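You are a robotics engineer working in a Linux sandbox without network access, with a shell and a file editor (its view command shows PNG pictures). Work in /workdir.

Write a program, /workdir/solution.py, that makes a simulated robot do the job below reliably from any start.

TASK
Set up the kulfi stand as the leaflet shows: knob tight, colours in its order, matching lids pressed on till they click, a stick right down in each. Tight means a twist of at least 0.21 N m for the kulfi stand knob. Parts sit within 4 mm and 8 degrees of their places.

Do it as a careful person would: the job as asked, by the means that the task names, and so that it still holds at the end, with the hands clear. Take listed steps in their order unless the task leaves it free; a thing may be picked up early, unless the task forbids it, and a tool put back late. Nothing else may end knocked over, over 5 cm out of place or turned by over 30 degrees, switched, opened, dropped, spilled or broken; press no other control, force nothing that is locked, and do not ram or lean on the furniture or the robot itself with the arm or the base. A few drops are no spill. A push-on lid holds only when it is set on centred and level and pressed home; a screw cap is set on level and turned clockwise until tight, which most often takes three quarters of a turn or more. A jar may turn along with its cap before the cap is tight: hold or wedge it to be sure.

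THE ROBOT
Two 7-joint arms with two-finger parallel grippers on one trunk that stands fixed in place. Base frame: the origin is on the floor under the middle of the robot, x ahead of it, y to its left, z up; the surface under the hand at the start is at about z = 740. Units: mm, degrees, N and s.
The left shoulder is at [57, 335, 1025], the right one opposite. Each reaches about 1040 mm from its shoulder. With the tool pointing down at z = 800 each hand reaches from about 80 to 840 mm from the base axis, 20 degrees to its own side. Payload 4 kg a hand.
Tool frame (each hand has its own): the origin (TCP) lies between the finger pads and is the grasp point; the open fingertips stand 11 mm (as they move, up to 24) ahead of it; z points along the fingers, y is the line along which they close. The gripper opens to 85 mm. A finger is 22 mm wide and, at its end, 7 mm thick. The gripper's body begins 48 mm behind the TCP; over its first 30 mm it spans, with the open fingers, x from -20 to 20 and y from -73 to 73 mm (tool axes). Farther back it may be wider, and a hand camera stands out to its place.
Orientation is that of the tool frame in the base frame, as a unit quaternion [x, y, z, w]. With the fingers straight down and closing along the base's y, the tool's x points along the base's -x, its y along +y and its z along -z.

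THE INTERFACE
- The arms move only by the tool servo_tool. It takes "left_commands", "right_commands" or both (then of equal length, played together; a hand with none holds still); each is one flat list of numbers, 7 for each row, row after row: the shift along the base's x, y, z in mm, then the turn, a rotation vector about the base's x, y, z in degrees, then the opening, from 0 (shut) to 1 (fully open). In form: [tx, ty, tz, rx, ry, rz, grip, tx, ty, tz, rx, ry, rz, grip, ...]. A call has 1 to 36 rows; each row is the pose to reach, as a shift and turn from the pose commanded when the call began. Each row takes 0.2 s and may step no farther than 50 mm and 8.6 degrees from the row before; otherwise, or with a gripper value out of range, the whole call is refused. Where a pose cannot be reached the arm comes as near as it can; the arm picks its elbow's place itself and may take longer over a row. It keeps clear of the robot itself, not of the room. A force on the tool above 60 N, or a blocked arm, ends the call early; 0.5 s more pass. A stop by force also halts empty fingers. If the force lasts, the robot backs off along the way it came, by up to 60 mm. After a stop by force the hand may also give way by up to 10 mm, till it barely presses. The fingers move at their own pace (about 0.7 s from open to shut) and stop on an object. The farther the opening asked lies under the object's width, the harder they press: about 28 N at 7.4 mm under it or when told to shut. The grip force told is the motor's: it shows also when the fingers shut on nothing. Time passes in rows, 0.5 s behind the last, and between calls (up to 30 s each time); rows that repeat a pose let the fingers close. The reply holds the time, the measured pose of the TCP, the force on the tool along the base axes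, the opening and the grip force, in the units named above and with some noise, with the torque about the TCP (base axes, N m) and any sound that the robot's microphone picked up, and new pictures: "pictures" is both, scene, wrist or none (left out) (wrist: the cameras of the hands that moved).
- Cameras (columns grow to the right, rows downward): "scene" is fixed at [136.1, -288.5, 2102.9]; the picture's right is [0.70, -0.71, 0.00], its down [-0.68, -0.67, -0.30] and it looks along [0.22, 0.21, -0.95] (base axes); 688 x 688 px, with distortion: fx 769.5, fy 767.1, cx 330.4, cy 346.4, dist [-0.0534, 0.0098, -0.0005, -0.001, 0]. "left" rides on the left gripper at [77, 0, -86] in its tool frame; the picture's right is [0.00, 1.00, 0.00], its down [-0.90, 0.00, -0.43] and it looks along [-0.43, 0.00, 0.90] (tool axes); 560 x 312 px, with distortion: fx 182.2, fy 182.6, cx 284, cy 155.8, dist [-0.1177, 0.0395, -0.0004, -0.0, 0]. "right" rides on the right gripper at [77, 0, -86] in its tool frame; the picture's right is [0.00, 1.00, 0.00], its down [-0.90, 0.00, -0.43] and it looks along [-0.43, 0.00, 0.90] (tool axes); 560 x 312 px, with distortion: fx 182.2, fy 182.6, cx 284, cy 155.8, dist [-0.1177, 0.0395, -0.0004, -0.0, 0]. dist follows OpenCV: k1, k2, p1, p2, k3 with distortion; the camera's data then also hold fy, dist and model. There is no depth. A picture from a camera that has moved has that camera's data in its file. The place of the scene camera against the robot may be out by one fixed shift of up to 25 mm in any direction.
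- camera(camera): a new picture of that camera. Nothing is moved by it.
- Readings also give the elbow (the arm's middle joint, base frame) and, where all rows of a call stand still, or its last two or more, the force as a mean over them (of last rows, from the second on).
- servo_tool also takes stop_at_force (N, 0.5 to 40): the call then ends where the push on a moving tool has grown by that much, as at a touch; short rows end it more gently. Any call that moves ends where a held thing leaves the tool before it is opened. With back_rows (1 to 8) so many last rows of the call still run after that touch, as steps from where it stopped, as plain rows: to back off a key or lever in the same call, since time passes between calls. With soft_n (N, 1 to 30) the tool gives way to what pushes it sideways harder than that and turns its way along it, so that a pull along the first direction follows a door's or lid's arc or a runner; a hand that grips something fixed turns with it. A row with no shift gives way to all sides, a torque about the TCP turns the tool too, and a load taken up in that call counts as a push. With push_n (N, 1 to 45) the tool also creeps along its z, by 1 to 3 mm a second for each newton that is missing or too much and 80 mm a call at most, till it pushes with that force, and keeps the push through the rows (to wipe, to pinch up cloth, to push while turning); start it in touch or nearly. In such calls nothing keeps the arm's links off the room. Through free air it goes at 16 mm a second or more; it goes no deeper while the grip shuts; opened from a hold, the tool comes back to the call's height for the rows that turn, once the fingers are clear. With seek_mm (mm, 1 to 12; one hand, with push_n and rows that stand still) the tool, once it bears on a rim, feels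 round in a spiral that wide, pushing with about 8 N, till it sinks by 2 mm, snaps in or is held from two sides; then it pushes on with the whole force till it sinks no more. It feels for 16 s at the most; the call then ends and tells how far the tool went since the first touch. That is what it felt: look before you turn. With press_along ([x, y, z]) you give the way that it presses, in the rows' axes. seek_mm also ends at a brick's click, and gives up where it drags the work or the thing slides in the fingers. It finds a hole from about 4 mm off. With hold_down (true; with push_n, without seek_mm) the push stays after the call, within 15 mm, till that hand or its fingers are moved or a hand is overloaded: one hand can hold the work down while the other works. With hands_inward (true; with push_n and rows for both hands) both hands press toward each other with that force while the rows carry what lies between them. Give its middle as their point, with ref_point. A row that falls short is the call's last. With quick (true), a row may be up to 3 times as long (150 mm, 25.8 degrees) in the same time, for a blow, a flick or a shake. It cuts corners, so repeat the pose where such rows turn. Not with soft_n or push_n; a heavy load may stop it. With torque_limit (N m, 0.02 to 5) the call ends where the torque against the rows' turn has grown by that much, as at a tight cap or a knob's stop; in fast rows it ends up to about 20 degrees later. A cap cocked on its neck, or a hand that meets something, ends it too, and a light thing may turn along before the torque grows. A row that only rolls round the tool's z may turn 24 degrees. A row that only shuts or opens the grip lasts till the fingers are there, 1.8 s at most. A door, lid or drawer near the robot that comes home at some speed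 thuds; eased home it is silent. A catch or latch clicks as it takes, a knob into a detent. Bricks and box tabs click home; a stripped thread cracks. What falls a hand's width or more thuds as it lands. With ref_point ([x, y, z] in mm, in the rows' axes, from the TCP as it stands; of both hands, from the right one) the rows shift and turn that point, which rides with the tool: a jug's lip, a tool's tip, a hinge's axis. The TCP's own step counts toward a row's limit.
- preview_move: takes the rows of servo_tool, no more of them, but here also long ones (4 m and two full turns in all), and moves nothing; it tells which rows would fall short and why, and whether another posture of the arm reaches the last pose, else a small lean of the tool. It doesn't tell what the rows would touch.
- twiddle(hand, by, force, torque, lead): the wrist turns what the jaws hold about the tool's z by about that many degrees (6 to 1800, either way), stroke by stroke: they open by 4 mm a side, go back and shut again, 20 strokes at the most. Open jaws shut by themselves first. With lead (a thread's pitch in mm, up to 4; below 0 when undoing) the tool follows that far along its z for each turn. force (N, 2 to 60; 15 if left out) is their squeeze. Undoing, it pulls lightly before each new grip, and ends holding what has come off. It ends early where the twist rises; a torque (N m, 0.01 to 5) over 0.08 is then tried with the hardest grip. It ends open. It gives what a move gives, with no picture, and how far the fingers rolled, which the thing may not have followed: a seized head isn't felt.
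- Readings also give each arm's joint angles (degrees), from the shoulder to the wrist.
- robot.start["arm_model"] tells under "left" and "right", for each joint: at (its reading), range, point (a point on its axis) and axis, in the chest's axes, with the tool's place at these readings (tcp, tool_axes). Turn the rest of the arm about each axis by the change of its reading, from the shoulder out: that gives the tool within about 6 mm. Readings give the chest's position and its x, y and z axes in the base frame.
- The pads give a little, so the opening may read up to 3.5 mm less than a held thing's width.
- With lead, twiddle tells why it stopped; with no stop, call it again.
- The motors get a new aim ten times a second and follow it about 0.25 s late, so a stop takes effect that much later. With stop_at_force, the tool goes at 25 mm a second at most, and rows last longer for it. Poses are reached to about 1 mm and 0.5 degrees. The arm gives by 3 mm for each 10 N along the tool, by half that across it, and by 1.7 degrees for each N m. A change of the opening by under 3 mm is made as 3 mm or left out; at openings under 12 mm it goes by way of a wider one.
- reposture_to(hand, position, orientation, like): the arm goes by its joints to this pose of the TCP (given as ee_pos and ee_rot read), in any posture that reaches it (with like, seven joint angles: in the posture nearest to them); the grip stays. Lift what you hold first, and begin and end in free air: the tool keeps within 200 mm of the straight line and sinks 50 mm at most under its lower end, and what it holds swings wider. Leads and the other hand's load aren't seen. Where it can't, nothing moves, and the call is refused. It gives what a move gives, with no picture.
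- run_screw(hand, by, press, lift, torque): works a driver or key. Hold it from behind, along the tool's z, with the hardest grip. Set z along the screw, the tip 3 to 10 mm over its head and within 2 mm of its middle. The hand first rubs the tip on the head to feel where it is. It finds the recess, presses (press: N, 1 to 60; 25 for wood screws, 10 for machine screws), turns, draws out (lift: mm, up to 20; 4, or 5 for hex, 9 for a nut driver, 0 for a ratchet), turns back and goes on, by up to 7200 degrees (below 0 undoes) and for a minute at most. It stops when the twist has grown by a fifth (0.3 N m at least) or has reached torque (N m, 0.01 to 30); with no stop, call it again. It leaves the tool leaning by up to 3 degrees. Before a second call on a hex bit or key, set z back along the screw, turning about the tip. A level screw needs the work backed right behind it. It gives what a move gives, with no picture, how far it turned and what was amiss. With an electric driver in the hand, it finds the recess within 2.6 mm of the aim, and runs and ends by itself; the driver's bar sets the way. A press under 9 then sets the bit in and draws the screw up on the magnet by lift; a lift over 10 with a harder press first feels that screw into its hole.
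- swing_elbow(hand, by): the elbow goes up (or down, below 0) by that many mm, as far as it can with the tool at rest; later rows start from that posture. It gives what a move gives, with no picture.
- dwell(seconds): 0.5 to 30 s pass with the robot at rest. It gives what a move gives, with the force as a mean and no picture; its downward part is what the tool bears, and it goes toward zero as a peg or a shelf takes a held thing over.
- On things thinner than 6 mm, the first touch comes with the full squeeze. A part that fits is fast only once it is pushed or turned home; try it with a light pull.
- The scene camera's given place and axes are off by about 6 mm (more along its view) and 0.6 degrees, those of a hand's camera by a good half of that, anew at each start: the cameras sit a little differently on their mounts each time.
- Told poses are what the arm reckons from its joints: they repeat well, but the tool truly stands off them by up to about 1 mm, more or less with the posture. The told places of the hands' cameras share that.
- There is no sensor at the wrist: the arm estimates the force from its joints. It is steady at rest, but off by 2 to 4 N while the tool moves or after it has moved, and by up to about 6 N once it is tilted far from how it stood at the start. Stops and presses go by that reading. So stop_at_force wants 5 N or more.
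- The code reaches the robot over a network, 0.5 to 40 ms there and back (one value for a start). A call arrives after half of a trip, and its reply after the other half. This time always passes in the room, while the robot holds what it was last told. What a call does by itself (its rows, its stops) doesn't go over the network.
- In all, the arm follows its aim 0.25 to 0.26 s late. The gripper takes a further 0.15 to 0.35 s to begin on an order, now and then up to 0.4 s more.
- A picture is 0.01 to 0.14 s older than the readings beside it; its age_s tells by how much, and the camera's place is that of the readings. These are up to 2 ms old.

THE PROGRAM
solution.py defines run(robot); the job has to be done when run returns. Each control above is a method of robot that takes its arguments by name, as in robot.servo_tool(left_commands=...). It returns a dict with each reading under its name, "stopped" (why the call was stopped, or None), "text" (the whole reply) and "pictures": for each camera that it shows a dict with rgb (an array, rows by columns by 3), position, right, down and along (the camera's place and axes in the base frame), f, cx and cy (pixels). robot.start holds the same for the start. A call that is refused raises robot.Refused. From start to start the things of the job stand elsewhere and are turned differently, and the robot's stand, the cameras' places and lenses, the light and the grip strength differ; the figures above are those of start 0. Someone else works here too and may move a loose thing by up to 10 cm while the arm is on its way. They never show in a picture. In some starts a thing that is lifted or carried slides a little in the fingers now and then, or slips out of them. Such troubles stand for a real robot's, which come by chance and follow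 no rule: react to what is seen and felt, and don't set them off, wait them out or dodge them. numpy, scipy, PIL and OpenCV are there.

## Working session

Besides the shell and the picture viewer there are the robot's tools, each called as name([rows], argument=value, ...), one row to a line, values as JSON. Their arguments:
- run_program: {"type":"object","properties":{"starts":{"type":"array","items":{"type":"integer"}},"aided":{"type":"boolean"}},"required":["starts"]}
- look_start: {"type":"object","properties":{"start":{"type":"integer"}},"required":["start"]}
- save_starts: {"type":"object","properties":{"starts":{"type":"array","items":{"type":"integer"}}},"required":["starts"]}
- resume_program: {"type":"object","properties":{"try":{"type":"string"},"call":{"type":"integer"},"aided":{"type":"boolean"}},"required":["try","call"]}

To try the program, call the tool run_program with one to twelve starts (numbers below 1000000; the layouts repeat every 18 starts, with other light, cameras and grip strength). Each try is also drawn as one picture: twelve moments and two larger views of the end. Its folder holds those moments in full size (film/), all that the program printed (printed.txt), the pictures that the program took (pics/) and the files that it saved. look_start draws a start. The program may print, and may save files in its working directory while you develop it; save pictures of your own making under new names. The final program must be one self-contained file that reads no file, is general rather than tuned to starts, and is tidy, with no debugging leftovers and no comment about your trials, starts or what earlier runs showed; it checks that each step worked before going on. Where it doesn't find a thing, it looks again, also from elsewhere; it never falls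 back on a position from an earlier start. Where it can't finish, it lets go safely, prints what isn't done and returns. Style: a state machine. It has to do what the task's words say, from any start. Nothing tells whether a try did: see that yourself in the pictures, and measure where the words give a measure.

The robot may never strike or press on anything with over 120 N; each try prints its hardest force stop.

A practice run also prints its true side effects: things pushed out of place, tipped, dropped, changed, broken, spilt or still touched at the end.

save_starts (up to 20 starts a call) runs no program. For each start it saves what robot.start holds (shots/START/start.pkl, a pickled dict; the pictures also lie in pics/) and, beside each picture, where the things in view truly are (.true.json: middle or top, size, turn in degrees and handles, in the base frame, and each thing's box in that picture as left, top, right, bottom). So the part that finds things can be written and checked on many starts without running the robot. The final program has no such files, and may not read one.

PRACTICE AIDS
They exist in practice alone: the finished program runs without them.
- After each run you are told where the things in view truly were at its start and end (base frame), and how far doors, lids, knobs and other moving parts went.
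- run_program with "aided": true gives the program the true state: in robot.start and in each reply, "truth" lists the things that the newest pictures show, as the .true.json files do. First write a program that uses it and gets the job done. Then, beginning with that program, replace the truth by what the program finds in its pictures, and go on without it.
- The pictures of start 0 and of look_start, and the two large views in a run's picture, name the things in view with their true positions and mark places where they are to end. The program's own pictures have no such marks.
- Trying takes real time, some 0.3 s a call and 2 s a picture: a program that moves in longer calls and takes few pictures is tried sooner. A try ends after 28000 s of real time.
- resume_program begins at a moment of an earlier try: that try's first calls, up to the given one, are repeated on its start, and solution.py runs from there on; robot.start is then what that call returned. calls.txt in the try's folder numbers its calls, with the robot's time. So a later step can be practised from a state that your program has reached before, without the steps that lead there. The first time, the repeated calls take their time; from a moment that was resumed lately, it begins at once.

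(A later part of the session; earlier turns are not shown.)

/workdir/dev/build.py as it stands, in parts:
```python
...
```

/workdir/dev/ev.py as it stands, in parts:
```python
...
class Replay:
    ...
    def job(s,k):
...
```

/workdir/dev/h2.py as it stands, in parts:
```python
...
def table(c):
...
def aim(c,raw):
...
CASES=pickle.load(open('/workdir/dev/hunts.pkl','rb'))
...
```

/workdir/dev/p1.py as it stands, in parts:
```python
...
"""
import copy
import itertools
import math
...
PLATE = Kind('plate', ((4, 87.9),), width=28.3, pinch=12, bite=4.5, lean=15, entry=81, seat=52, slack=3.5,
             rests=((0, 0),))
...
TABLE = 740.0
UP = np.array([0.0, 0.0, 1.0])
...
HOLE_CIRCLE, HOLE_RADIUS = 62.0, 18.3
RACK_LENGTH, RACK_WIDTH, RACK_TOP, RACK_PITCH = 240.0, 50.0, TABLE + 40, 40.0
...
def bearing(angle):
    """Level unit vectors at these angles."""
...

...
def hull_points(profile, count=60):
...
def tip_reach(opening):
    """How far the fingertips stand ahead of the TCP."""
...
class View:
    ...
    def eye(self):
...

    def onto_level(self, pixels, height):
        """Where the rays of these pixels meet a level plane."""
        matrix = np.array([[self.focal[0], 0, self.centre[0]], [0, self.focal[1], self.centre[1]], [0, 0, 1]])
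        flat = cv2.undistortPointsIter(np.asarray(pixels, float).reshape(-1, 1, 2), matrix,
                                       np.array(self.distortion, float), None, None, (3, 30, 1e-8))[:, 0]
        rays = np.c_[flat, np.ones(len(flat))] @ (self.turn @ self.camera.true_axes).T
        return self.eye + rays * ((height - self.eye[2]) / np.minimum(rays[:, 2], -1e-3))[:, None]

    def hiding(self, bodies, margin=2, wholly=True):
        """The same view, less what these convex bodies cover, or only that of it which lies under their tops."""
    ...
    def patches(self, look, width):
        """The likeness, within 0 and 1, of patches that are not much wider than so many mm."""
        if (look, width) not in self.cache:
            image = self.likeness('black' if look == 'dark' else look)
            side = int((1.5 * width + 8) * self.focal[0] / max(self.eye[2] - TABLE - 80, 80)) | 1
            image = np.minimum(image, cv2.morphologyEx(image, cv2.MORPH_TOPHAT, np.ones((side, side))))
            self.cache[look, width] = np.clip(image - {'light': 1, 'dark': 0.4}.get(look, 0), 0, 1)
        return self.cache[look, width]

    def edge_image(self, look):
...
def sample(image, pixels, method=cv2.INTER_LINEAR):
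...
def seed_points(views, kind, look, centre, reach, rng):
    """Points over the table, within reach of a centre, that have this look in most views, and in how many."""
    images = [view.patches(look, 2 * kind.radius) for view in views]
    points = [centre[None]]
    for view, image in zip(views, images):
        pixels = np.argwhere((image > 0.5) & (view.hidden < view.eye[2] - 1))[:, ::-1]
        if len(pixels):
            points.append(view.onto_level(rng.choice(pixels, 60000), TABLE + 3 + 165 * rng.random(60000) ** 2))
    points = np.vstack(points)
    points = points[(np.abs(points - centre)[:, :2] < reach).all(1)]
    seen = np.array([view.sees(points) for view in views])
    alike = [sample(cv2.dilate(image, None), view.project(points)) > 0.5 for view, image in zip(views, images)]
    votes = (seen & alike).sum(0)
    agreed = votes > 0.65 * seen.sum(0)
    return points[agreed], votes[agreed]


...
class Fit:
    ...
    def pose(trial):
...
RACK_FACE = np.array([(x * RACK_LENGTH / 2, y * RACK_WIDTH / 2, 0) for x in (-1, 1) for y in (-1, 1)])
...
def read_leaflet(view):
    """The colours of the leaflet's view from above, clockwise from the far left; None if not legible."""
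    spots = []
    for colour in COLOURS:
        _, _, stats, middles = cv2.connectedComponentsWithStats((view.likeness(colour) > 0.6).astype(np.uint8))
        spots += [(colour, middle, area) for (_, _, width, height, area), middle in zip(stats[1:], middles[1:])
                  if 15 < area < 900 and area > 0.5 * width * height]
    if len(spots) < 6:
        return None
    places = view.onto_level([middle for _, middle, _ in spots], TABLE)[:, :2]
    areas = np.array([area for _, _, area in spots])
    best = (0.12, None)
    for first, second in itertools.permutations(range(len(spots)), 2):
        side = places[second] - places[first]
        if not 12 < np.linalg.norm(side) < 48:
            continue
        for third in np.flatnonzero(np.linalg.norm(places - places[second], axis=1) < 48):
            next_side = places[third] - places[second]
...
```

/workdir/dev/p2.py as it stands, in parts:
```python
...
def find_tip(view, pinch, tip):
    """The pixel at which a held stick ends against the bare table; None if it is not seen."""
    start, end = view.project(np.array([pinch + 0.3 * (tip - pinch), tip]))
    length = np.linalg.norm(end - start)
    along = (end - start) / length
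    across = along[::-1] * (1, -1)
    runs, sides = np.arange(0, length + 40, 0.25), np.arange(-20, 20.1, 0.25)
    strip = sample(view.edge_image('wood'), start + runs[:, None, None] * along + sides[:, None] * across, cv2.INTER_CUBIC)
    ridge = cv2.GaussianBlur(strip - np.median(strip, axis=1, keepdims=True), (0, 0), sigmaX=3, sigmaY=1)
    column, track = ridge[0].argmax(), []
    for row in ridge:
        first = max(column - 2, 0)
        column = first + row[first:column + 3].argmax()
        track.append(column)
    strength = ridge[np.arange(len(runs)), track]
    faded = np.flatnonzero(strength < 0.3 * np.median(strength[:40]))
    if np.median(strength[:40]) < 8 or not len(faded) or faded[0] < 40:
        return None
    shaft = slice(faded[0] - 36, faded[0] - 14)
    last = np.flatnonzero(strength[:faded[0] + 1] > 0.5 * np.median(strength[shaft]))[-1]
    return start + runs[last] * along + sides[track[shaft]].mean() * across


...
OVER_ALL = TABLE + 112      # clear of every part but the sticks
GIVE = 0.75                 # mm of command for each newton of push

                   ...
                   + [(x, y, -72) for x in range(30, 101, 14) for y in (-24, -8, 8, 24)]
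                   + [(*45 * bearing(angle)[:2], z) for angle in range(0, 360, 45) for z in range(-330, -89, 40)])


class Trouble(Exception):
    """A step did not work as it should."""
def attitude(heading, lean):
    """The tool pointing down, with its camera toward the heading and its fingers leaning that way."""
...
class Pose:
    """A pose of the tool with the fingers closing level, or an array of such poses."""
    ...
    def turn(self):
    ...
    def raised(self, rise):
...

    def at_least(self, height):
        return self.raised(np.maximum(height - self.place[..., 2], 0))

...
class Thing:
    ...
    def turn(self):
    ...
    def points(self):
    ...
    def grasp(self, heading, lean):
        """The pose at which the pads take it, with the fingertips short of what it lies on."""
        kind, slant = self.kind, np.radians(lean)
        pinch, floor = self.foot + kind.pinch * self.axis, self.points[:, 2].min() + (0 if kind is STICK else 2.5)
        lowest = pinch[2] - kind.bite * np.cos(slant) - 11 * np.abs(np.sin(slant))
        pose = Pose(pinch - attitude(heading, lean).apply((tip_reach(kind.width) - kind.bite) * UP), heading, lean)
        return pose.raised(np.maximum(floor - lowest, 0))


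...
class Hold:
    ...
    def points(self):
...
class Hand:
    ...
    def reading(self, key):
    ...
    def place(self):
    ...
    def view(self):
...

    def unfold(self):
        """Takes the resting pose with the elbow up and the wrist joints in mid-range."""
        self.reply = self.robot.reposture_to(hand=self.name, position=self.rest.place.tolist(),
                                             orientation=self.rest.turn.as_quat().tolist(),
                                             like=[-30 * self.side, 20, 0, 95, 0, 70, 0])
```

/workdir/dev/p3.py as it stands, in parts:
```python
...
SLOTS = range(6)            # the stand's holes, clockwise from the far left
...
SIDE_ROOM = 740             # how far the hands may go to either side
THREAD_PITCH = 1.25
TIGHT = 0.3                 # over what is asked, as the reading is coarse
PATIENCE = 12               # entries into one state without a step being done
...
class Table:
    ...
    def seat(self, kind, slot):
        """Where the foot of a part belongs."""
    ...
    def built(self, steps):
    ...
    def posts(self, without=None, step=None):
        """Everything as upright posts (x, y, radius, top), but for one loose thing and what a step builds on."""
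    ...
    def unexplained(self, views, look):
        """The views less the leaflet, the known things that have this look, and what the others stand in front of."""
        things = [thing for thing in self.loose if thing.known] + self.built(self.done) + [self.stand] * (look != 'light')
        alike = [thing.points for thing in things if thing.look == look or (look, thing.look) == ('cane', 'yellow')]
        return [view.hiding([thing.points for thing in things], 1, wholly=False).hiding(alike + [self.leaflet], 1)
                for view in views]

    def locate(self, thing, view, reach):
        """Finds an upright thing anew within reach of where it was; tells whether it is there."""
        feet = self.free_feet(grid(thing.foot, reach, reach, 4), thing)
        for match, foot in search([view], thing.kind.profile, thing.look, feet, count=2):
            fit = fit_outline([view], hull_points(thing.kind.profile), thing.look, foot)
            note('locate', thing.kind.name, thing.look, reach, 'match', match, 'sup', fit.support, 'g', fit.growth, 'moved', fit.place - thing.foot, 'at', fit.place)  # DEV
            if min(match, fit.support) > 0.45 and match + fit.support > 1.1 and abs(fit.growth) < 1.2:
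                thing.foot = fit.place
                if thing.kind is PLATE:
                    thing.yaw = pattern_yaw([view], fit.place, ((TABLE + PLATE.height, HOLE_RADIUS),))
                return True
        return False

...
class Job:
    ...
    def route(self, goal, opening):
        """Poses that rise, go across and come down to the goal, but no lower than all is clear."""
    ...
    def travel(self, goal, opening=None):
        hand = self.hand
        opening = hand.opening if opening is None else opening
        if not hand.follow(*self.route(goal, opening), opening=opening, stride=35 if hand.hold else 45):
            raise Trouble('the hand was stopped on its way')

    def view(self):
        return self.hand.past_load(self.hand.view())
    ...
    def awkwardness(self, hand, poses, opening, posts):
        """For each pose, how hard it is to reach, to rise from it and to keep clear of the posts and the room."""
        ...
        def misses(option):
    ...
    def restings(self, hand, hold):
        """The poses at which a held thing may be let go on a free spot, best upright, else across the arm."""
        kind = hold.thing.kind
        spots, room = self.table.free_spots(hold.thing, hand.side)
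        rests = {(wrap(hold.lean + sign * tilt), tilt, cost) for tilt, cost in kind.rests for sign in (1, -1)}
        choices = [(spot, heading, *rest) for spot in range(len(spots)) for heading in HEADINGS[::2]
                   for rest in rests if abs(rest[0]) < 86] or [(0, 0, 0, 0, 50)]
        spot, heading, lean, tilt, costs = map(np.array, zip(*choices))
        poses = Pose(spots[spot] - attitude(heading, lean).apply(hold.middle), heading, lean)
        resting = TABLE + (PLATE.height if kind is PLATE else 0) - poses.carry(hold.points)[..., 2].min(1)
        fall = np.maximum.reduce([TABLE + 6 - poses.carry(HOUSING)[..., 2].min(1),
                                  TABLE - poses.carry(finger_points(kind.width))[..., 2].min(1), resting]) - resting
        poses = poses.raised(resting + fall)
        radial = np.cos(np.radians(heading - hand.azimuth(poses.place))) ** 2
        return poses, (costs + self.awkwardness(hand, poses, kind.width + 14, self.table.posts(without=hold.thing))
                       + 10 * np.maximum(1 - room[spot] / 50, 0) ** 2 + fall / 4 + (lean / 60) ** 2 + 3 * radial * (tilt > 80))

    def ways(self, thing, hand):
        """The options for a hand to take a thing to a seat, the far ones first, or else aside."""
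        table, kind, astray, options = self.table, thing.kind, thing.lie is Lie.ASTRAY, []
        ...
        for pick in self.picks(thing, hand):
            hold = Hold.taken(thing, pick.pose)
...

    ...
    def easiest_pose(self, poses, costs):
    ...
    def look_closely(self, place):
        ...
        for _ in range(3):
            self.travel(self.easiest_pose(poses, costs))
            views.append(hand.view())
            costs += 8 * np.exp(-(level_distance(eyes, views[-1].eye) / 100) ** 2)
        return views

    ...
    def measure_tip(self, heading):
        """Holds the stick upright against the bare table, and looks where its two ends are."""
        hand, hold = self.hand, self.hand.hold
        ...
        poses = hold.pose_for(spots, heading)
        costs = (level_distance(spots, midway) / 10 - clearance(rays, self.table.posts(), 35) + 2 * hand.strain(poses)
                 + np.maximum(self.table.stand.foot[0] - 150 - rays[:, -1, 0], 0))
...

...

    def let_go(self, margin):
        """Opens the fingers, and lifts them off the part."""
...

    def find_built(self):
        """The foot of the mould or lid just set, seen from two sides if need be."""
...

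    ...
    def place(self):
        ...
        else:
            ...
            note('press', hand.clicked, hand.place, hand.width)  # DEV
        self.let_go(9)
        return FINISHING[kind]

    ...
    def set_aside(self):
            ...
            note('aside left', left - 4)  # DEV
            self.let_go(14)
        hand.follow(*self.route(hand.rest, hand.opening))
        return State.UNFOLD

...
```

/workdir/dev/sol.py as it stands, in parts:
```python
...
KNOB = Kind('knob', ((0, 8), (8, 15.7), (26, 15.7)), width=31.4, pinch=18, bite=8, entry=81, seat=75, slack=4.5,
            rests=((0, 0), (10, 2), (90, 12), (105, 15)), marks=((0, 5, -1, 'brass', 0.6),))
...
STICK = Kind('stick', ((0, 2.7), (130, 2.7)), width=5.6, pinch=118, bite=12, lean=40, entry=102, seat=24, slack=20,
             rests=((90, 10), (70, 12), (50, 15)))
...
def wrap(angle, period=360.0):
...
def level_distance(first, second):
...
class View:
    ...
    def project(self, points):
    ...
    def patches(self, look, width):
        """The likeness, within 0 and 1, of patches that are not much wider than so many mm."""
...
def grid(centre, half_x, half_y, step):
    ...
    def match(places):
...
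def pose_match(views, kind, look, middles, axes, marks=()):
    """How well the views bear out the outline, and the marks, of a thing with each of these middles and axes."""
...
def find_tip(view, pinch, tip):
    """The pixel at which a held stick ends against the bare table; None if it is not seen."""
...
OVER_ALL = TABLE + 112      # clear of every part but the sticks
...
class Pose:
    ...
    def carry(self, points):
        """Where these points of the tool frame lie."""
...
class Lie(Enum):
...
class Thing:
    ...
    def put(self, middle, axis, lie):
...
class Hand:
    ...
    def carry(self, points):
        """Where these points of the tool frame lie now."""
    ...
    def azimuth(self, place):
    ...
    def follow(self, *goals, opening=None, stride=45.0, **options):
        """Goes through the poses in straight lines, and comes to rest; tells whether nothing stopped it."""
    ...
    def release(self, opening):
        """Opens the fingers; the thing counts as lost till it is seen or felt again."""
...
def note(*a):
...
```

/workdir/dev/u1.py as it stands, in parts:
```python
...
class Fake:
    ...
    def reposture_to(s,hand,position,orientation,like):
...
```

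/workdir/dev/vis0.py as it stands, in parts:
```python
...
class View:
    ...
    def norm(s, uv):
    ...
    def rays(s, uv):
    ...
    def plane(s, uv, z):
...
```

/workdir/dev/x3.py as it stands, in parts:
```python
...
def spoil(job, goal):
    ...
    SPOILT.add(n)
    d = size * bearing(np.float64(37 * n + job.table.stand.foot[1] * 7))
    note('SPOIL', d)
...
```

```bash
cd /workdir/dev; mkdir -p old/v23; cp p1.py p2.py p3.py old/v23/; python - <<'EOF'
import re
def sub(f,a,b,n=1):
    s=open(f).read(); assert s.count(a)>=1,(f,a); assert n!=1 or s.count(a)==1,(f,a,s.count(a)); open(f,'w').write(s.replace(a,b))
# rays / planes
sub('p1.py','''    def onto_level(self, pixels, height):
        """Where the rays of these pixels meet a level plane."""
''','''    def onto_plane(self, pixels, points, normal=UP):
        """Where the rays of these pixels meet the planes through these points."""
''')
sub('p1.py','''        return self.eye + rays * ((height - self.eye[2]) / np.minimum(rays[:, 2], -1e-3))[:, None]
''','''        return self.eye + rays * ((points - self.eye) @ normal / np.minimum(rays @ normal, -1e-3))[:, None]
''')
sub('p1.py','view.onto_level(rng.choice(pixels, 60000), TABLE + 3 + 165 * rng.random(60000) ** 2)','view.onto_plane(rng.choice(pixels, 60000), (TABLE + 3 + 165 * rng.random((60000, 1)) ** 2) * UP)')
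sub('p1.py','view.onto_level([middle for _, middle, _ in spots], TABLE)','view.onto_plane([middle for _, middle, _ in spots], TABLE * UP)')
# find_tip along a straight line
s=open('p2.py').read()
a=s.index("    runs, sides = np.arange(0, length + 40, 0.25)"); b=s.index("    faded = ")
s=s[:a]+'''    runs, sides = np.arange(0, length + 40, 0.25), np.arange(-20, 20.1, 0.25)
    strip = sample(view.edge_image('wood'), start + runs[:, None, None] * along + sides[:, None] * across, cv2.INTER_CUBIC)
    ridge = cv2.GaussianBlur(strip - np.median(strip, axis=1, keepdims=True), (0, 0), sigmaX=3, sigmaY=1)
    first, last = (offsets.reshape(-1, 1) for offsets in np.meshgrid(np.arange(-4, 4.1, 0.25), np.arange(-5, 5.1, 0.25)))
    lines = np.clip(first + (last - first) * runs / length, -20, 20)
    strengths = ridge[np.arange(len(runs)), np.round((lines + 20) * 4).astype(int)]
    best = strengths[:, runs < length].sum(1).argmax()
    strength = strengths[best]
'''+s[b:]
s=s.replace('''    shaft = slice(faded[0] - 36, faded[0] - 14)
    last = np.flatnonzero(strength[:faded[0] + 1] > 0.5 * np.median(strength[shaft]))[-1]
    return start + runs[last] * along + sides[track[shaft]].mean() * across
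''','''    end = np.flatnonzero(strength[:faded[0] + 1] > 0.5 * np.median(strength[faded[0] - 36:faded[0] - 14]))[-1]
    return start + runs[end] * along + lines[best, end] * across
''')
open('p2.py','w').write(s)
sub('p2.py','''                   + [(*45 * bearing(angle)[:2], z) for angle in range(0, 360, 45) for z in range(-330, -89, 40)])
''','''                   + [(*(45 if z > -240 else 60) * bearing(angle)[:2], z)
                      for angle in range(0, 360, 45) for z in range(-370, -89, 40)])
''')
sub('p2.py','''    def at_least(self, height):''','''    def withdrawn(self, distance):
        return replace(self, place=self.place - self.turn.apply(distance * UP))

    def at_least(self, height):''')
sub('p2.py','''        pose = Pose(pinch - attitude(heading, lean).apply((tip_reach(kind.width) - kind.bite) * UP), heading, lean)
        return pose.raised(np.maximum(floor - lowest, 0))
''','''        return Pose(pinch, heading, lean).withdrawn(tip_reach(kind.width) - kind.bite).raised(np.maximum(floor - lowest, 0))
''')
sub('p2.py','''    def unfold(self):
        """Takes the resting pose with the elbow up and the wrist joints in mid-range."""
        self.reply = self.robot.reposture_to(hand=self.name, position=self.rest.place.tolist(),
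                                             orientation=self.rest.turn.as_quat().tolist(),
                                             like=[-30 * self.side, 20, 0, 95, 0, 70, 0])
''','''    def raise_elbow(self):
        """Keeps the forearm off the things on the table."""
        height = self.reading('elbow')[2]
        if height < LOW_ELBOW:
            with contextlib.suppress(self.robot.Refused):
                self.reply = self.robot.swing_elbow(hand=self.name, by=LOW_ELBOW + 150 - height)
            note('elbow', height, self.reading('elbow'), self.reading('joint angles'))  # DEV

    def unfold(self):
        """Takes the resting pose with the elbow up and the wrist joints in mid-range, if the arm can."""
        with contextlib.suppress(self.robot.Refused):
            self.reply = self.robot.reposture_to(hand=self.name, position=self.rest.place.tolist(),
                                                 orientation=self.rest.turn.as_quat().tolist(),
                                                 like=[-30 * self.side, 20, 0, 95, 0, 70, 0])
''')
sub('p1.py','import copy\n','import contextlib\nimport copy\n')
sub('p2.py','''GIVE = 0.75 ''','''LOW_ELBOW = TABLE + 310
GIVE = 0.75 ''')
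sub('p3.py','''            raise Trouble('the hand was stopped on its way')
''','''            raise Trouble('the hand was stopped on its way')
        hand.raise_elbow()
''')
EOF
grep -n "onto_level" *.py | grep -v "^sol\|^vis0\|^base" | head; sed -n '/def find_tip/,/^# ---/p' p2.py
```

```text
p3.py:594:            tip = view.onto_level(pixel, hand.carry(hold.foot)[2])[0] - STICK.radius * bearing(heading)
def find_tip(view, pinch, tip):
    """The pixel at which a held stick ends against the bare table; None if it is not seen."""
    start, end = view.project(np.array([pinch + 0.3 * (tip - pinch), tip]))
    length = np.linalg.norm(end - start)
    along = (end - start) / length
    across = along[::-1] * (1, -1)
    runs, sides = np.arange(0, length + 40, 0.25), np.arange(-20, 20.1, 0.25)
    strip = sample(view.edge_image('wood'), start + runs[:, None, None] * along + sides[:, None] * across, cv2.INTER_CUBIC)
    ridge = cv2.GaussianBlur(strip - np.median(strip, axis=1, keepdims=True), (0, 0), sigmaX=3, sigmaY=1)
    first, last = (offsets.reshape(-1, 1) for offsets in np.meshgrid(np.arange(-4, 4.1, 0.25), np.arange(-5, 5.1, 0.25)))
    lines = np.clip(first + (last - first) * runs / length, -20, 20)
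    strengths = ridge[np.arange(len(runs)), np.round((lines + 20) * 4).astype(int)]
    best = strengths[:, runs < length].sum(1).argmax()
    strength = strengths[best]
    faded = np.flatnonzero(strength < 0.3 * np.median(strength[:40]))
    if np.median(strength[:40]) < 8 or not len(faded) or faded[0] < 40:
        return None
    end = np.flatnonzero(strength[:faded[0] + 1] > 0.5 * np.median(strength[faded[0] - 36:faded[0] - 14]))[-1]
    return start + runs[end] * along + lines[best, end] * across


# ---------------------------------------------------------------------------------------------
```

```bash
cd /workdir/dev; for r in 36 38; do echo == $r; grep -E "plan stick|aside|PRINT|set down stick|tip |INJECT|push stick" ../runs/022_start$r/notes.txt | sed -n '/INJECT drop stick/,$p' | sed 's/np.float64//g; s/Pose(place=array//; s/stick cane //' | cut -c1-190 | head -42; done
```

```text
== 36
 704.1 #457 INJECT drop stick row 4 [ 599.2 -171.9 1033. ]
 704.8 #458 PRINT PLACE: injected drop
 744.0 #482 plan READY to 5 cost 1.71 right lean 5 heading 30.00 from [ 640.88 -334.12  748.  ] holdlean 5.00
 761.7 #493 tip base -2.75 slide 0.00 [-1.01 -0.17 -0.09] world [ 570.26 -191.18  901.8 ] TRUE [572.0, -190.0, 967.0] tilt 0 d [-1.7 -1.2 -0.2]
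 772.6 #500 set down stick left -0.60 err [ 0.28 -0.05] F [ 0.5 -0.7  1. ] True
 779.0 #506 push stick -1.71
 780.3 #508 plan READY to 1 cost 1.75 right lean 0 heading 20.00 from [ 621.81 -371.11  748.  ] holdlean 0.00
 797.3 #519 tip base -3.25 slide 0.00 [-1.55 -0.01 -0.01] world [ 581.3  -208.03  902.  ] TRUE [582.0, -208.0, 967.0] tilt 1 d [-0.7 -0.  -0. ]
 807.7 #526 set down stick left 0.09 err [0.99 0.74] F [1.3 0.7 1.9] True
 814.5 #532 push stick -1.19
 815.8 #534 plan READY to 4 cost 1.94 right lean 0 heading 20.00 from [ 604.64 -407.7   748.  ] holdlean 0.00
 830.1 #545 tip base -2.75 slide 0.00 [-1.44 -0.31  0.  ] world [ 572.44 -225.85  902.3 ] TRUE [573.0, -226.0, 967.0] tilt 0 d [-0.6  0.1  0.3]
 841.1 #552 set down stick left -0.11 err [-0.01  0.32] F [-0.5 -1.1  0.7] True
 847.3 #558 push stick -1.39
 848.6 #560 plan READY to 2 cost 2.09 right lean 0 heading -10.00 from [ 586.81 -444.08  748.  ] holdlean 0.00
 863.1 #571 tip base -3.00 slide 0.25 [-2.03  0.   -0.  ] world [ 562.32 -243.13  901.7 ] TRUE [564.0, -243.0, 967.0] tilt 0 d [-1.7 -0.1 -0.3]
 873.7 #578 set down stick left -0.01 err [ 0.49 -0.28] F [0.8 1.3 0.2] True
 880.0 #584 push stick -1.39
 881.3 #586 plan ASTRAY to ASIDE cost 3.44 right lean -5 heading -60.00 from [ 548.61 -132.67  742.7 ] holdlean 85.00
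 896.3 #593 aside stick ([ 452.39, -226.24,  765.93]), heading=(100.0), lean=(-5.0)) tilt 90.00
 898.9 #594 INJECT drop stick row 7 [ 536.9 -234.5  877.7]
 899.6 #595 PRINT SET_ASIDE: injected drop
 939.2 #621 plan ASTRAY to ASIDE cost 3.72 right lean -5 heading 0.00 from [ 569.69 -240.84  742.7 ] holdlean -95.00
 956.2 #628 aside stick ([ 475.93, -194.77,  765.93]), heading=(-60.0), lean=(-5.0)) tilt -90.00
 962.7 #631 aside left -1.13
1005.5 #659 plan ASTRAY to ASIDE cost 3.52 right lean 0 heading -60.00 from [ 469.78 -183.54  742.7 ] holdlean 90.00
1021.4 #666 aside stick ([ 511.45, -292.1 ,  765.07]), heading=(-80.0), lean=(0.0)) tilt 90.00
1027.0 #669 aside left -1.27
1072.9 #697 plan ASTRAY to 3 cost 2.28 right lean 65 heading 100.00 from [ 492.6  -175.18  742.7 ] holdlean -25.00
1100.5 #708 tip base nan slide nan [-56.09  27.99  26.18] world [ 556.43 -234.91  902.3 ] TRUE [528.0, -174.0, 968.0] tilt 179 d [ 28.4 -60.9  -0.7]
1111.4 #715 set down stick left -9.22 err [0.14 0.6 ] F [-0.1 -0.4  1.6] False
1114.2 #719 tip base nan slide nan [ 11.18 -25.13   0.51] world [416.66 -77.31 901.4 ] TRUE [416.0, -64.0, 988.0] tilt 153 d [  0.7 -13.3 -21.6]
1127.0 #728 set down stick left -9.96 err [-0.23  0.66] F [-0.4  0.1  1.7] False
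1129.8 #732 tip base nan slide nan [36.91 -0.02 -1.89] world [478.13 -74.24 901.45] TRUE [478.0, -65.0, 1009.0] tilt 119 d [  0.1  -9.2 -42.5]
1140.3 #739 set down stick left -9.74 err [ 0.67 -0.2 ] F [-0.2 -0.9  1.3] False
1140.3 #739 PRINT PLACE: the stick does not go into its place
1140.3 #740 aside stick ([ 531.08, -313.38,  815.57]), heading=(100.0), lean=(49.742030743626486)) tilt -70.00
1149.3 #743 aside left -3.57
1196.0 #771 plan ASTRAY to ASIDE cost 3.66 right lean 0 heading -80.00 from [ 511.65 -196.36  742.7 ] holdlean 90.00
1216.2 #779 aside stick ([ 511.38, -292.73,  765.07]), heading=(-80.0), lean=(0.0)) tilt 90.00
1221.8 #782 aside left -1.07
1264.2 #810 plan ASTRAY to 3 cost 2.00 right lean 65 heading 100.00 from [ 490.47 -176.11  742.7 ] holdlean -25.00
== 38
 656.4 #443 INJECT drop stick row 1 [ 652.7 -171.6 1019.5]
 657.2 #444 PRINT PLACE: injected drop
 696.9 #469 plan READY to 5 cost 2.11 right lean 10 heading 10.00 from [ 716.47 -274.33  748.  ] holdlean 10.00
 716.1 #480 tip base -3.75 slide 0.00 [-1.7   0.03 -0.29] world [ 618.53 -187.15  900.89] TRUE [620.0, -186.0, 966.0] tilt 0 d [-1.5 -1.2 -0.1]
 727.2 #487 set down stick left 0.11 err [0.53 1.58] F [-1.3 -0.6 -0.7] True
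 734.0 #493 push stick -0.71
 735.4 #495 plan READY to 2 cost 2.60 right lean 10 heading 10.00 from [ 731.69 -312.59  748.  ] holdlean 10.00
 750.2 #505 INJECT drop stick row 0 [ 687.4 -268.9 1003.8]
 750.9 #506 PRINT PLACE: injected drop
 803.6 #542 plan READY to 2 cost 2.91 right lean 15 heading 0.00 from [ 742.83 -351.84  748.  ] holdlean 15.00
 821.7 #553 tip base -5.75 slide 0.00 [-1.89  0.35 -0.5 ] world [ 610.35 -185.18  901.5 ] TRUE [612.0, -185.0, 966.0] tilt 0 d [-1.7 -0.2  0.5]
 832.5 #560 set down stick left 0.44 err [ 0.95 -0.39] F [ 0.8 -2.3 -2.3] True
 839.0 #566 push stick -0.81
 840.3 #568 plan ASTRAY to 3 cost 3.18 right lean 60 heading -50.00 from [ 675.7  -323.46  742.7 ] holdlean -30.00
 860.6 #577 INJECT drop stick row 10 [ 575.7 -198.  1006.3]
 861.4 #578 PRINT PLACE: injected drop
 912.6 #612 plan ASTRAY to ASIDE cost 3.43 right lean 0 heading -50.00 from [ 519.07 -119.34  742.7 ] holdlean 90.00
 933.3 #620 aside stick ([ 513.77, -367.34,  765.07]), heading=(80.0), lean=(0.0)) tilt 90.00
 942.3 #624 aside left -0.77
1019.7 #665 plan ASTRAY to 4 cost 0.46 left lean 65 heading -100.00 from [ 493.01 -481.91  742.7 ] holdlean -25.00
1036.7 #672 PRINT FETCH: the stick could not be taken
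1105.0 #711 plan ASTRAY to 3 cost 3.57 right lean 60 heading -100.00 from [ 493.92 -480.97  742.7 ] holdlean -30.00
1132.8 #722 tip base nan slide nan [-71.88  19.76  41.  ] world [ 499.99 -124.2   901.46] TRUE [558.0, -186.0, 966.0] tilt 179 d [-58.   61.8   0.5]
1144.5 #729 set down stick left -10.41 err [ 0.61 -0.67] F [-0.5 -0.4 -0.9] False
1148.4 #733 tip base nan slide nan [ 42.09 -18.54   3.76] world [554.22 -23.1  902.17] TRUE [551.0, -22.0, 1009.0] tilt 134 d [  3.2  -1.1 -41.8]
1159.1 #740 set down stick left -10.14 err [-0.11 -0.25] F [-0.9 -0.4  1. ] False
1163.0 #744 tip base nan slide nan NOT SEEN world [509.14 -98.86 901.6 ] TRUE [536.0, -139.0, 1016.0] tilt 130 d [-26.9  40.1 -49.4]
1173.6 #751 set down stick left -9.94 err [-0.02 -0.33] F [-0.1  0.3  1.1] False
1173.6 #751 PRINT PLACE: the stick does not go into its place
1173.6 #752 aside stick ([ 581.  , -375.96,  821.91]), heading=(-100.0), lean=(55.26286696257881)) tilt -70.00
1183.0 #755 aside left -3.81
1250.1 #792 plan ASTRAY to 3 cost 0.89 right lean 65 heading -100.00 from [ 560.88 -496.07  742.7 ] holdlean -25.00
1277.9 #803 tip base nan slide nan [-1.07 -1.56  0.5 ] world [ 573.12 -210.73  901.93] TRUE [573.0, -213.0, 966.0] tilt 180 d [0.1 2.3 0.9]
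1288.7 #810 set down stick left 0.00 err [0.28 1.07] F [-0.7  0.   0. ] True
1296.0 #816 push stick -0.99
1297.3 #818 plan ASTRAY to ASIDE cost 14.46 right lean -10 heading -70.00 from [ 660.28 -218.77  742.7 ] holdlean -100.00
1311.9 #825 PRINT FETCH: the stick slipped out of the fingers
1316.4 #827 PRINT UNFOLD: it found no way there; nothing moved
1364.8 #851 plan ASTRAY to ASIDE cost 4.71 right lean 25 heading -60.00 from [ 588.99 -114.17  742.7 ] holdlean 115.00
1380.7 #858 aside stick ([ 512.27, -286.69,  767.37]), heading=(-80.0), lean=(25.0)) tilt 90.00
1381.9 #859 INJECT drop stick row 0 [ 616.  -226.2  879. ]
1382.6 #860 PRINT SET_ASIDE: injected drop
```

```bash
cd /workdir/dev; cat > ed.py <<'EOF'
def sub(f,a,b,n=1):
    s=open(f).read(); assert s.count(a)>=1,(f,a); assert n!=1 or s.count(a)==1,(f,a,s.count(a)); open(f,'w').write(s.replace(a,b))
def between(f,a,b,new):
    s=open(f).read(); i=s.index(a); j=s.index(b,i); open(f,'w').write(s[:i]+new+s[j:])
EOF
python - <<'EOF'
from ed import *
between('p3.py','''        """Holds the stick upright against the bare table''','''        costs = (level_distance(spots, midway)''','''        """Holds the stick against the bare table, and looks where its two ends are."""
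        hand, hold = self.hand, self.hand.hold
        lean = max(hold.lean, 0)
        sight = attitude(heading, lean).apply(hold.foot - hand.camera.place)
        midway = (hand.place + self.table.stand.foot) / 2 * (1, 1, 0) + (OVER_ALL + 50) * UP
        spots = grid(midway, 160, 160, 20)
        rays = spots[:, None] + np.linspace(0, 160, 17)[:, None] * sight / -sight[2]
        poses = Pose(spots - attitude(heading, lean).apply(hold.foot), heading, lean)
''')
sub('p3.py','''            tip = view.onto_level(pixel, hand.carry(hold.foot)[2])[0] - STICK.radius * bearing(heading)
            tip = hand.turn.inv().apply(tip - hand.place)
''','''            edge = view.onto_plane(pixel, hand.carry(hold.foot), hand.turn.apply(hold.axis))[0]
            tip = hand.turn.inv().apply(edge - hand.place) - STICK.radius * np.cross(hold.axis, (0, 1, 0))
''')
EOF
python build.py; cat > t30.py <<'EOF'
from ev import *
import re,glob
from multiprocessing import Pool
def one(d):
    run=d.split('/')[-1]; r=Replay(run); out=[]
    for l in open(d+'/notes.txt'):
        m=re.match(r'\s*([\d.]+) #(\d+) tip base (\S+) slide (\S+) (\[.*?\]|NOT SEEN)',l)
        if not m: continue
        k=int(m[2]); c=max(c for c in r.SN if c<k); j,name=r.job(c)
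        hand=j.hand; hold=hand.hold
        if any(' tip base' in x and c<int(x.split('#')[1].split()[0])<k for x in open(d+'/notes.txt')): continue
        st=r.state[k]; hand.reply={key:v for key,v in st.items()}
        view=r.view(k); slide=float(m[4])
        if abs(slide)>2.5: hold.foot=hold.foot-slide*hold.axis
        pinch=hold.foot+STICK.pinch*hold.axis
        px=find_tip(view,*hand.carry([pinch,hold.foot]))
        if px is None: out.append((run,k,m[5],None,hold.lean)); continue
        edge=view.onto_plane(px,hand.carry(hold.foot),hand.turn.apply(hold.axis))[0]
        tip=hand.turn.inv().apply(edge-hand.place)-STICK.radius*np.cross(hold.axis,(0,1,0))
        out.append((run,k,m[5],tip-hold.foot,hold.lean))
    return out
with Pool(2) as p: R_=sum(p.map(one,sorted(glob.glob('/workdir/runs/02[12]_start*'))),[])
D=[]
for run,k,old,new,lean in R_:
    o=None if old=='NOT SEEN' else np.array([float(x) for x in old[1:-1].split()])
    if o is None or new is None or np.linalg.norm(o-new)>1.0: print(run,k,old,new,lean)
    else: D.append(new-o)
D=np.array(D); print(len(D),D.mean(0),D.std(0))
EOF
OMP_NUM_THREADS=1 python t30.py
```

```text
1978 lines
022_start36 708 [-56.09  27.99  26.18] [-3.52  1.14  1.64] -25.000000000000014
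022_start36 821 [-55.66  27.45  26.2 ] [-2.79 -0.28  1.3 ] -24.999999999999964
022_start36 1000 [-55.27  27.88  25.83] [-2.27  0.29  1.06] -24.99999999999999
022_start38 722 [-71.88  19.76  41.  ] None -30.000000000000025
16 [ 0.03 -0.02 -0.  ] [0.09 0.15 0.01]
```

```bash
cd /workdir/dev; python - <<'EOF'
from ed import *
between('p3.py','''        radial = np.cos(np.radians(heading - hand.azimuth''','''    def ways(self''','''        posts, ahead = self.table.posts(without=hold.thing), hand.azimuth(spots[spot])
        costs += np.maximum(*(self.awkwardness(hand, poses.withdrawn(back), kind.width + ROOM_TO_FALL, posts)
                              for back in (0, BACK_OFF)))
        again = (Pose(spots[spot] + 25 * UP, ahead + wrap(heading + turn - ahead), 60) for turn in (0, 180))
        costs += (tilt >= 70) * np.minimum.reduce([self.awkwardness(hand, pose, kind.width + 14, posts) for pose in again])
        return poses, costs + 10 * np.maximum(1 - room[spot] / 50, 0) ** 2 + fall / 4 + (lean / 60) ** 2

''')
sub('p3.py','''best upright, else across the arm."""''','''best upright, else lying where it is easy to take."""''')
sub('p3.py','''        spot, heading, lean, tilt, costs = map(np.array, zip(*choices))
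''','''        spot, heading, lean, tilt, costs = np.array(choices, float).T
        spots, room = spots[spot.astype(int)], room[spot.astype(int)]
''')
s=open('p3.py').read(); a=s.index('        poses = Pose(spots[spot] - attitude'); b=s.index('    def ways(self')
s=s[:a]+s[a:b].replace('spots[spot]','spots').replace('room[spot]','room')+s[b:]; open('p3.py','w').write(s)
sub('p3.py','''THREAD_PITCH = 1.25
''','''ROOM_TO_FALL = 30           # how much wider than a thing the fingers open when they set it aside
BACK_OFF = 40               # how far they then draw back before they rise
THREAD_PITCH = 1.25
''')
between('p3.py','''    def let_go(self, margin):''','''    def find_built''','')
sub('p3.py','''        self.let_go(9)
''','''        hand.release(kind.width + 9)
        hand.follow(hand.pose.raised(kind.bite + 45))
''')
sub('p3.py','''            self.let_go(14)
''','''            hand.release(hand.hold.thing.kind.width + ROOM_TO_FALL)
            hand.follow(hand.pose.withdrawn(BACK_OFF))
            self.misses.append((hand, goal))
''')
sub('p3.py','''            self.travel(self.easiest_pose(poses, costs))
            views.append(hand.view())
''','''            hand.follow(*self.route(self.easiest_pose(poses, costs), hand.opening))
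            if hand.reply['stopped']:
                raise Trouble('the hand was stopped on its way')
            views.append(hand.view())
''')
EOF
sed -n '/def restings/,/def ways/p' p3.py
cat > k1.py <<'EOF'
from h2 import *
c=[c for c in CASES if c['run']=='022_start37' and any(t['kind']=='knob' for t in c['things'])]
print([(x['k'],[len(t['looks']) for t in x['things']]) for x in c])
c=c[0]; T=table(c); t=[t for t in c['things'] if t['kind']=='knob'][0]
true=np.array([536,50,809.])
ims=[]
for raws in t['looks'][:2]:
    vs=T.unexplained([view(c,r) for r in raws],'dark'); print('aim',aim(c,raws[0]))
    for ax in (UP,-UP):
        print([round(float(pose_match([v],KNOB,'dark',true[None],ax[None])[0]),2) for v in vs],pose_match(vs,KNOB,'dark',true[None],ax[None],KNOB.marks))
    for v in vs:
        u=v.project(true).astype(int); sl=np.s_[max(u[1]-40,0):u[1]+40,max(u[0]-40,0):u[0]+40]
        im=np.clip(v.rgb,0,255).astype(np.uint8)[...,::-1]; pa=np.repeat((v.patches('dark',31.4)*255).astype(np.uint8)[...,None],3,2)
        ims.append(np.vstack([cv2.resize(x[sl],(240,240)) for x in (im,pa)]))
cv2.imwrite('/workdir/v/a.png',np.hstack(ims))
EOF
python build.py; python k1.py
```

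```text
    def restings(self, hand, hold):
        """The poses at which a held thing may be let go on a free spot, best upright, else lying where it is easy to take."""
        kind = hold.thing.kind
        spots, room = self.table.free_spots(hold.thing, hand.side)
        rests = {(wrap(hold.lean + sign * tilt), tilt, cost) for tilt, cost in kind.rests for sign in (1, -1)}
        choices = [(spot, heading, *rest) for spot in range(len(spots)) for heading in HEADINGS[::2]
                   for rest in rests if abs(rest[0]) < 86] or [(0, 0, 0, 0, 50)]
        spot, heading, lean, tilt, costs = np.array(choices, float).T
        spots, room = spots[spot.astype(int)], room[spot.astype(int)]
        poses = Pose(spots - attitude(heading, lean).apply(hold.middle), heading, lean)
        resting = TABLE + (PLATE.height if kind is PLATE else 0) - poses.carry(hold.points)[..., 2].min(1)
        fall = np.maximum.reduce([TABLE + 6 - poses.carry(HOUSING)[..., 2].min(1),
                                  TABLE - poses.carry(finger_points(kind.width))[..., 2].min(1), resting]) - resting
        poses = poses.raised(resting + fall)
        posts, ahead = self.table.posts(without=hold.thing), hand.azimuth(spots)
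        costs += np.maximum(*(self.awkwardness(hand, poses.withdrawn(back), kind.width + ROOM_TO_FALL, posts)
                              for back in (0, BACK_OFF)))
        again = (Pose(spots + 25 * UP, ahead + wrap(heading + turn - ahead), 60) for turn in (0, 180))
        costs += (tilt >= 70) * np.minimum.reduce([self.awkwardness(hand, pose, kind.width + 14, posts) for pose in again])
        return poses, costs + 10 * np.maximum(1 - room / 50, 0) ** 2 + fall / 4 + (lean / 60) ** 2

    def ways(self, thing, hand):
1983 lines
[(133, [4]), (188, [4]), (249, [4]), (312, [1, 4]), (384, [4]), (441, [4]), (502, [4]), (566, [4]), (627, [4]), (684, [4]), (739, [1]), (769, [4])]
aim [535.36  75.18 760.23]
[0.09, 0.14, 0.13] [0.12]
[0.14, 0.46, 0.1] [0.02]
aim [355.66 125.11 755.58]
[0.16, 0.0, 0.3] [0.28]
[0.04, 0.0, 0.39] [0.13]
```

View /workdir/v/a.png

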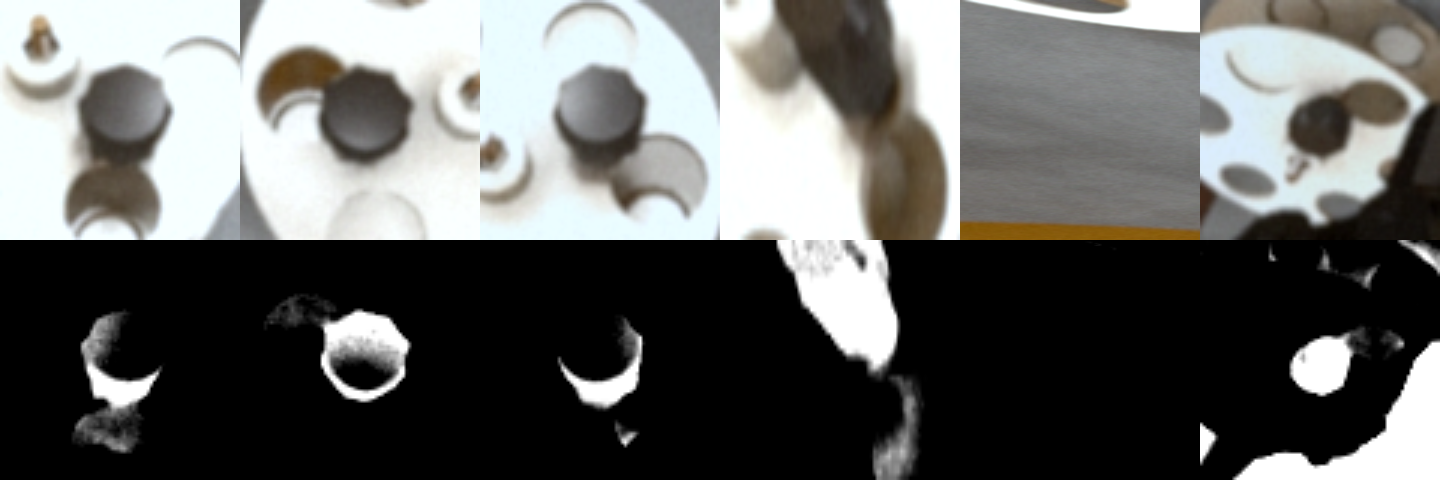

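```bash
cd /workdir/dev; python - <<'EOF'
from ed import *
sub('p1.py','''            image = np.minimum(image, cv2.morphologyEx(image, cv2.MORPH_TOPHAT, np.ones((side, side))))
''','''            rise = cv2.morphologyEx(image, cv2.MORPH_TOPHAT, np.ones((side, side)))
            image = np.minimum(rise, (image + rise) / 2 if look == 'dark' else image)    # a gloss is dark only on white
''')
between('p3.py','''        things = [thing for thing in self.loose if thing.known] + self.built(self.done) + [self.stand] * (look''','''    def locate(self, thing, view''','''        things = [thing for thing in self.loose if thing.known] + self.built(self.done) + [self.stand] * (look != 'light')
        rack = self.rack.place + self.rack.turn.apply(np.vstack([RACK_FACE, RACK_FACE - (RACK_TOP - TABLE) * UP]))
        alike = [thing.points for thing in things if thing.look == look or (look, thing.look) == ('cane', 'yellow')]
        if look == 'dark' and self.done:
            alike += [self.seat(PLATE, slot) + hull_points(((PLATE.height, HOLE_RADIUS),)) for slot in SLOTS]
        return [view.hiding([rack] + [thing.points for thing in things], 1, wholly=False).hiding(alike + [self.leaflet], 1)
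                for view in views]

''')
EOF
python build.py; OMP_NUM_THREADS=1 python h2.py knob | grep knob | cut -c1-150; sed -i 's/for raws in t\[.looks.\]\[:2\]/for raws in t["looks"][:1]/' k1.py; python k1.py
```

```text
1987 lines
2/36 #72 knob dark [0.79] [495. -33. 802.] z802 tilt 0 guess [0] TRUE d [ 0. -1. -4.] tilt 4 6s
2/36 #109 knob dark [0.66] [597. 276. 756.] z756 tilt 90 guess [0] TRUE d [ 1. -1.  1.] tilt 89 5s
2/36 #147 knob dark [0.56] [640. 219. 753.] z753 tilt 0 guess [0] TRUE d [-0.  0.  0.] tilt 0 5s
2/37 #133 knob dark [0.76, 0.27, 0.11, 0.34] [538.  51. 812.] z812 tilt 90 guess [0] TRUE d [2. 1. 3.] tilt 0 9s
2/37 #249 knob dark [0.29, 0.43, 0.3, 0.2] [521. 215. 753.] z753 tilt 180 guess [] 9s
2/37 #312 knob dark [0.34, 0.3, 0.09, 0.22] 9s
2/37 #384 knob dark [0.54, 0.17, 0.29, 0.27] [520. 214. 753.] z753 tilt 180 guess [] 9s
2/37 #502 knob dark [0.41, 0.33, 0.26, 0.24] [ 460. -682.  756.] z756 tilt 90 guess [] 9s
2/37 #566 knob dark [0.38, 0.31, 0.27, 0.25] [ 528. -682.  756.] z756 tilt 90 guess [] 9s
2/37 #627 knob dark [0.34, 0.31, 0.21, 0.21] 9s
2/37 #684 knob dark [0.26, 0.32, 0.19, 0.2] 9s
2/37 #769 knob dark [0.38, 0.34, 0.2, 0.23] [ 349. -469.  756.] z756 tilt 90 guess [] 9s
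2/39 #93 knob dark [0.43, 0.35, 0.34, 0.31] [ 536. -163.  783.] z783 tilt 90 guess [] 9s
2/39 #192 knob dark [0.34, 0.32, 0.33, 0.41] [255.  91. 753.] z756 tilt 0 guess [] 9s
2/39 #333 knob dark [0.33, 0.3, 0.31, 0.33] 9s
2/39 #483 knob dark [0.33, 0.35, 0.28, 0.37] [ 524. -186.  756.] z756 tilt 90 guess [] 9s
2/39 #560 knob dark [0.33, 0.32, 0.34, 0.33] 9s
[(133, [4]), (188, [4]), (249, [4]), (312, [1, 4]), (384, [4]), (441, [4]), (502, [4]), (566, [4]), (627, [4]), (684, [4]), (739, [1]), (769, [4])]
aim [535.36  75.18 760.23]
[0.34, 0.28, 0.37] [0.39]
[0.38, 0.39, 0.46] [0.19]
```

```bash
cd /workdir/dev; cat > k1.py <<'EOF'
from h2 import *
def show(c,li,mid,ax):
    T=table(c); t=[t for t in c['things'] if t['kind']=='knob'][0]; ims=[]
    vs=T.unexplained([view(c,r) for r in t['looks'][li]],'dark')
    th=Thing(KNOB,'dark',mid); th.put(mid,ax,Lie.ASTRAY)
    for v in vs:
        u=v.project(mid).astype(int); u=np.clip(u,40,v.size-41); sl=np.s_[u[1]-40:u[1]+40,u[0]-40:u[0]+40]
        im=np.clip(v.rgb,0,255).astype(np.uint8)[...,::-1]; pa=np.repeat((v.patches('dark',31.4)*255).astype(np.uint8)[...,None],3,2); pa[...,0][v.hidden>mid[2]]=160
        o=[]
        for x in (im,pa):
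            x=cv2.resize(x[sl],(240,240)); h=cv2.convexHull((((v.project(th.points)-u+40)+0.5)*3-0.5).round().astype(np.int32)); cv2.polylines(x,[h],True,(0,0,255),1); o.append(x)
        ims.append(np.vstack(o))
    return ims
C={c['k']:c for c in CASES if c['run']=='022_start37'}
cv2.imwrite('/workdir/v/a.png',np.hstack(show(C[133],0,np.array([536,50,809.]),UP)+show(C[384],0,np.array([520,214,753.]),-UP)))
EOF
python k1.py
```

```text
(no output)
```

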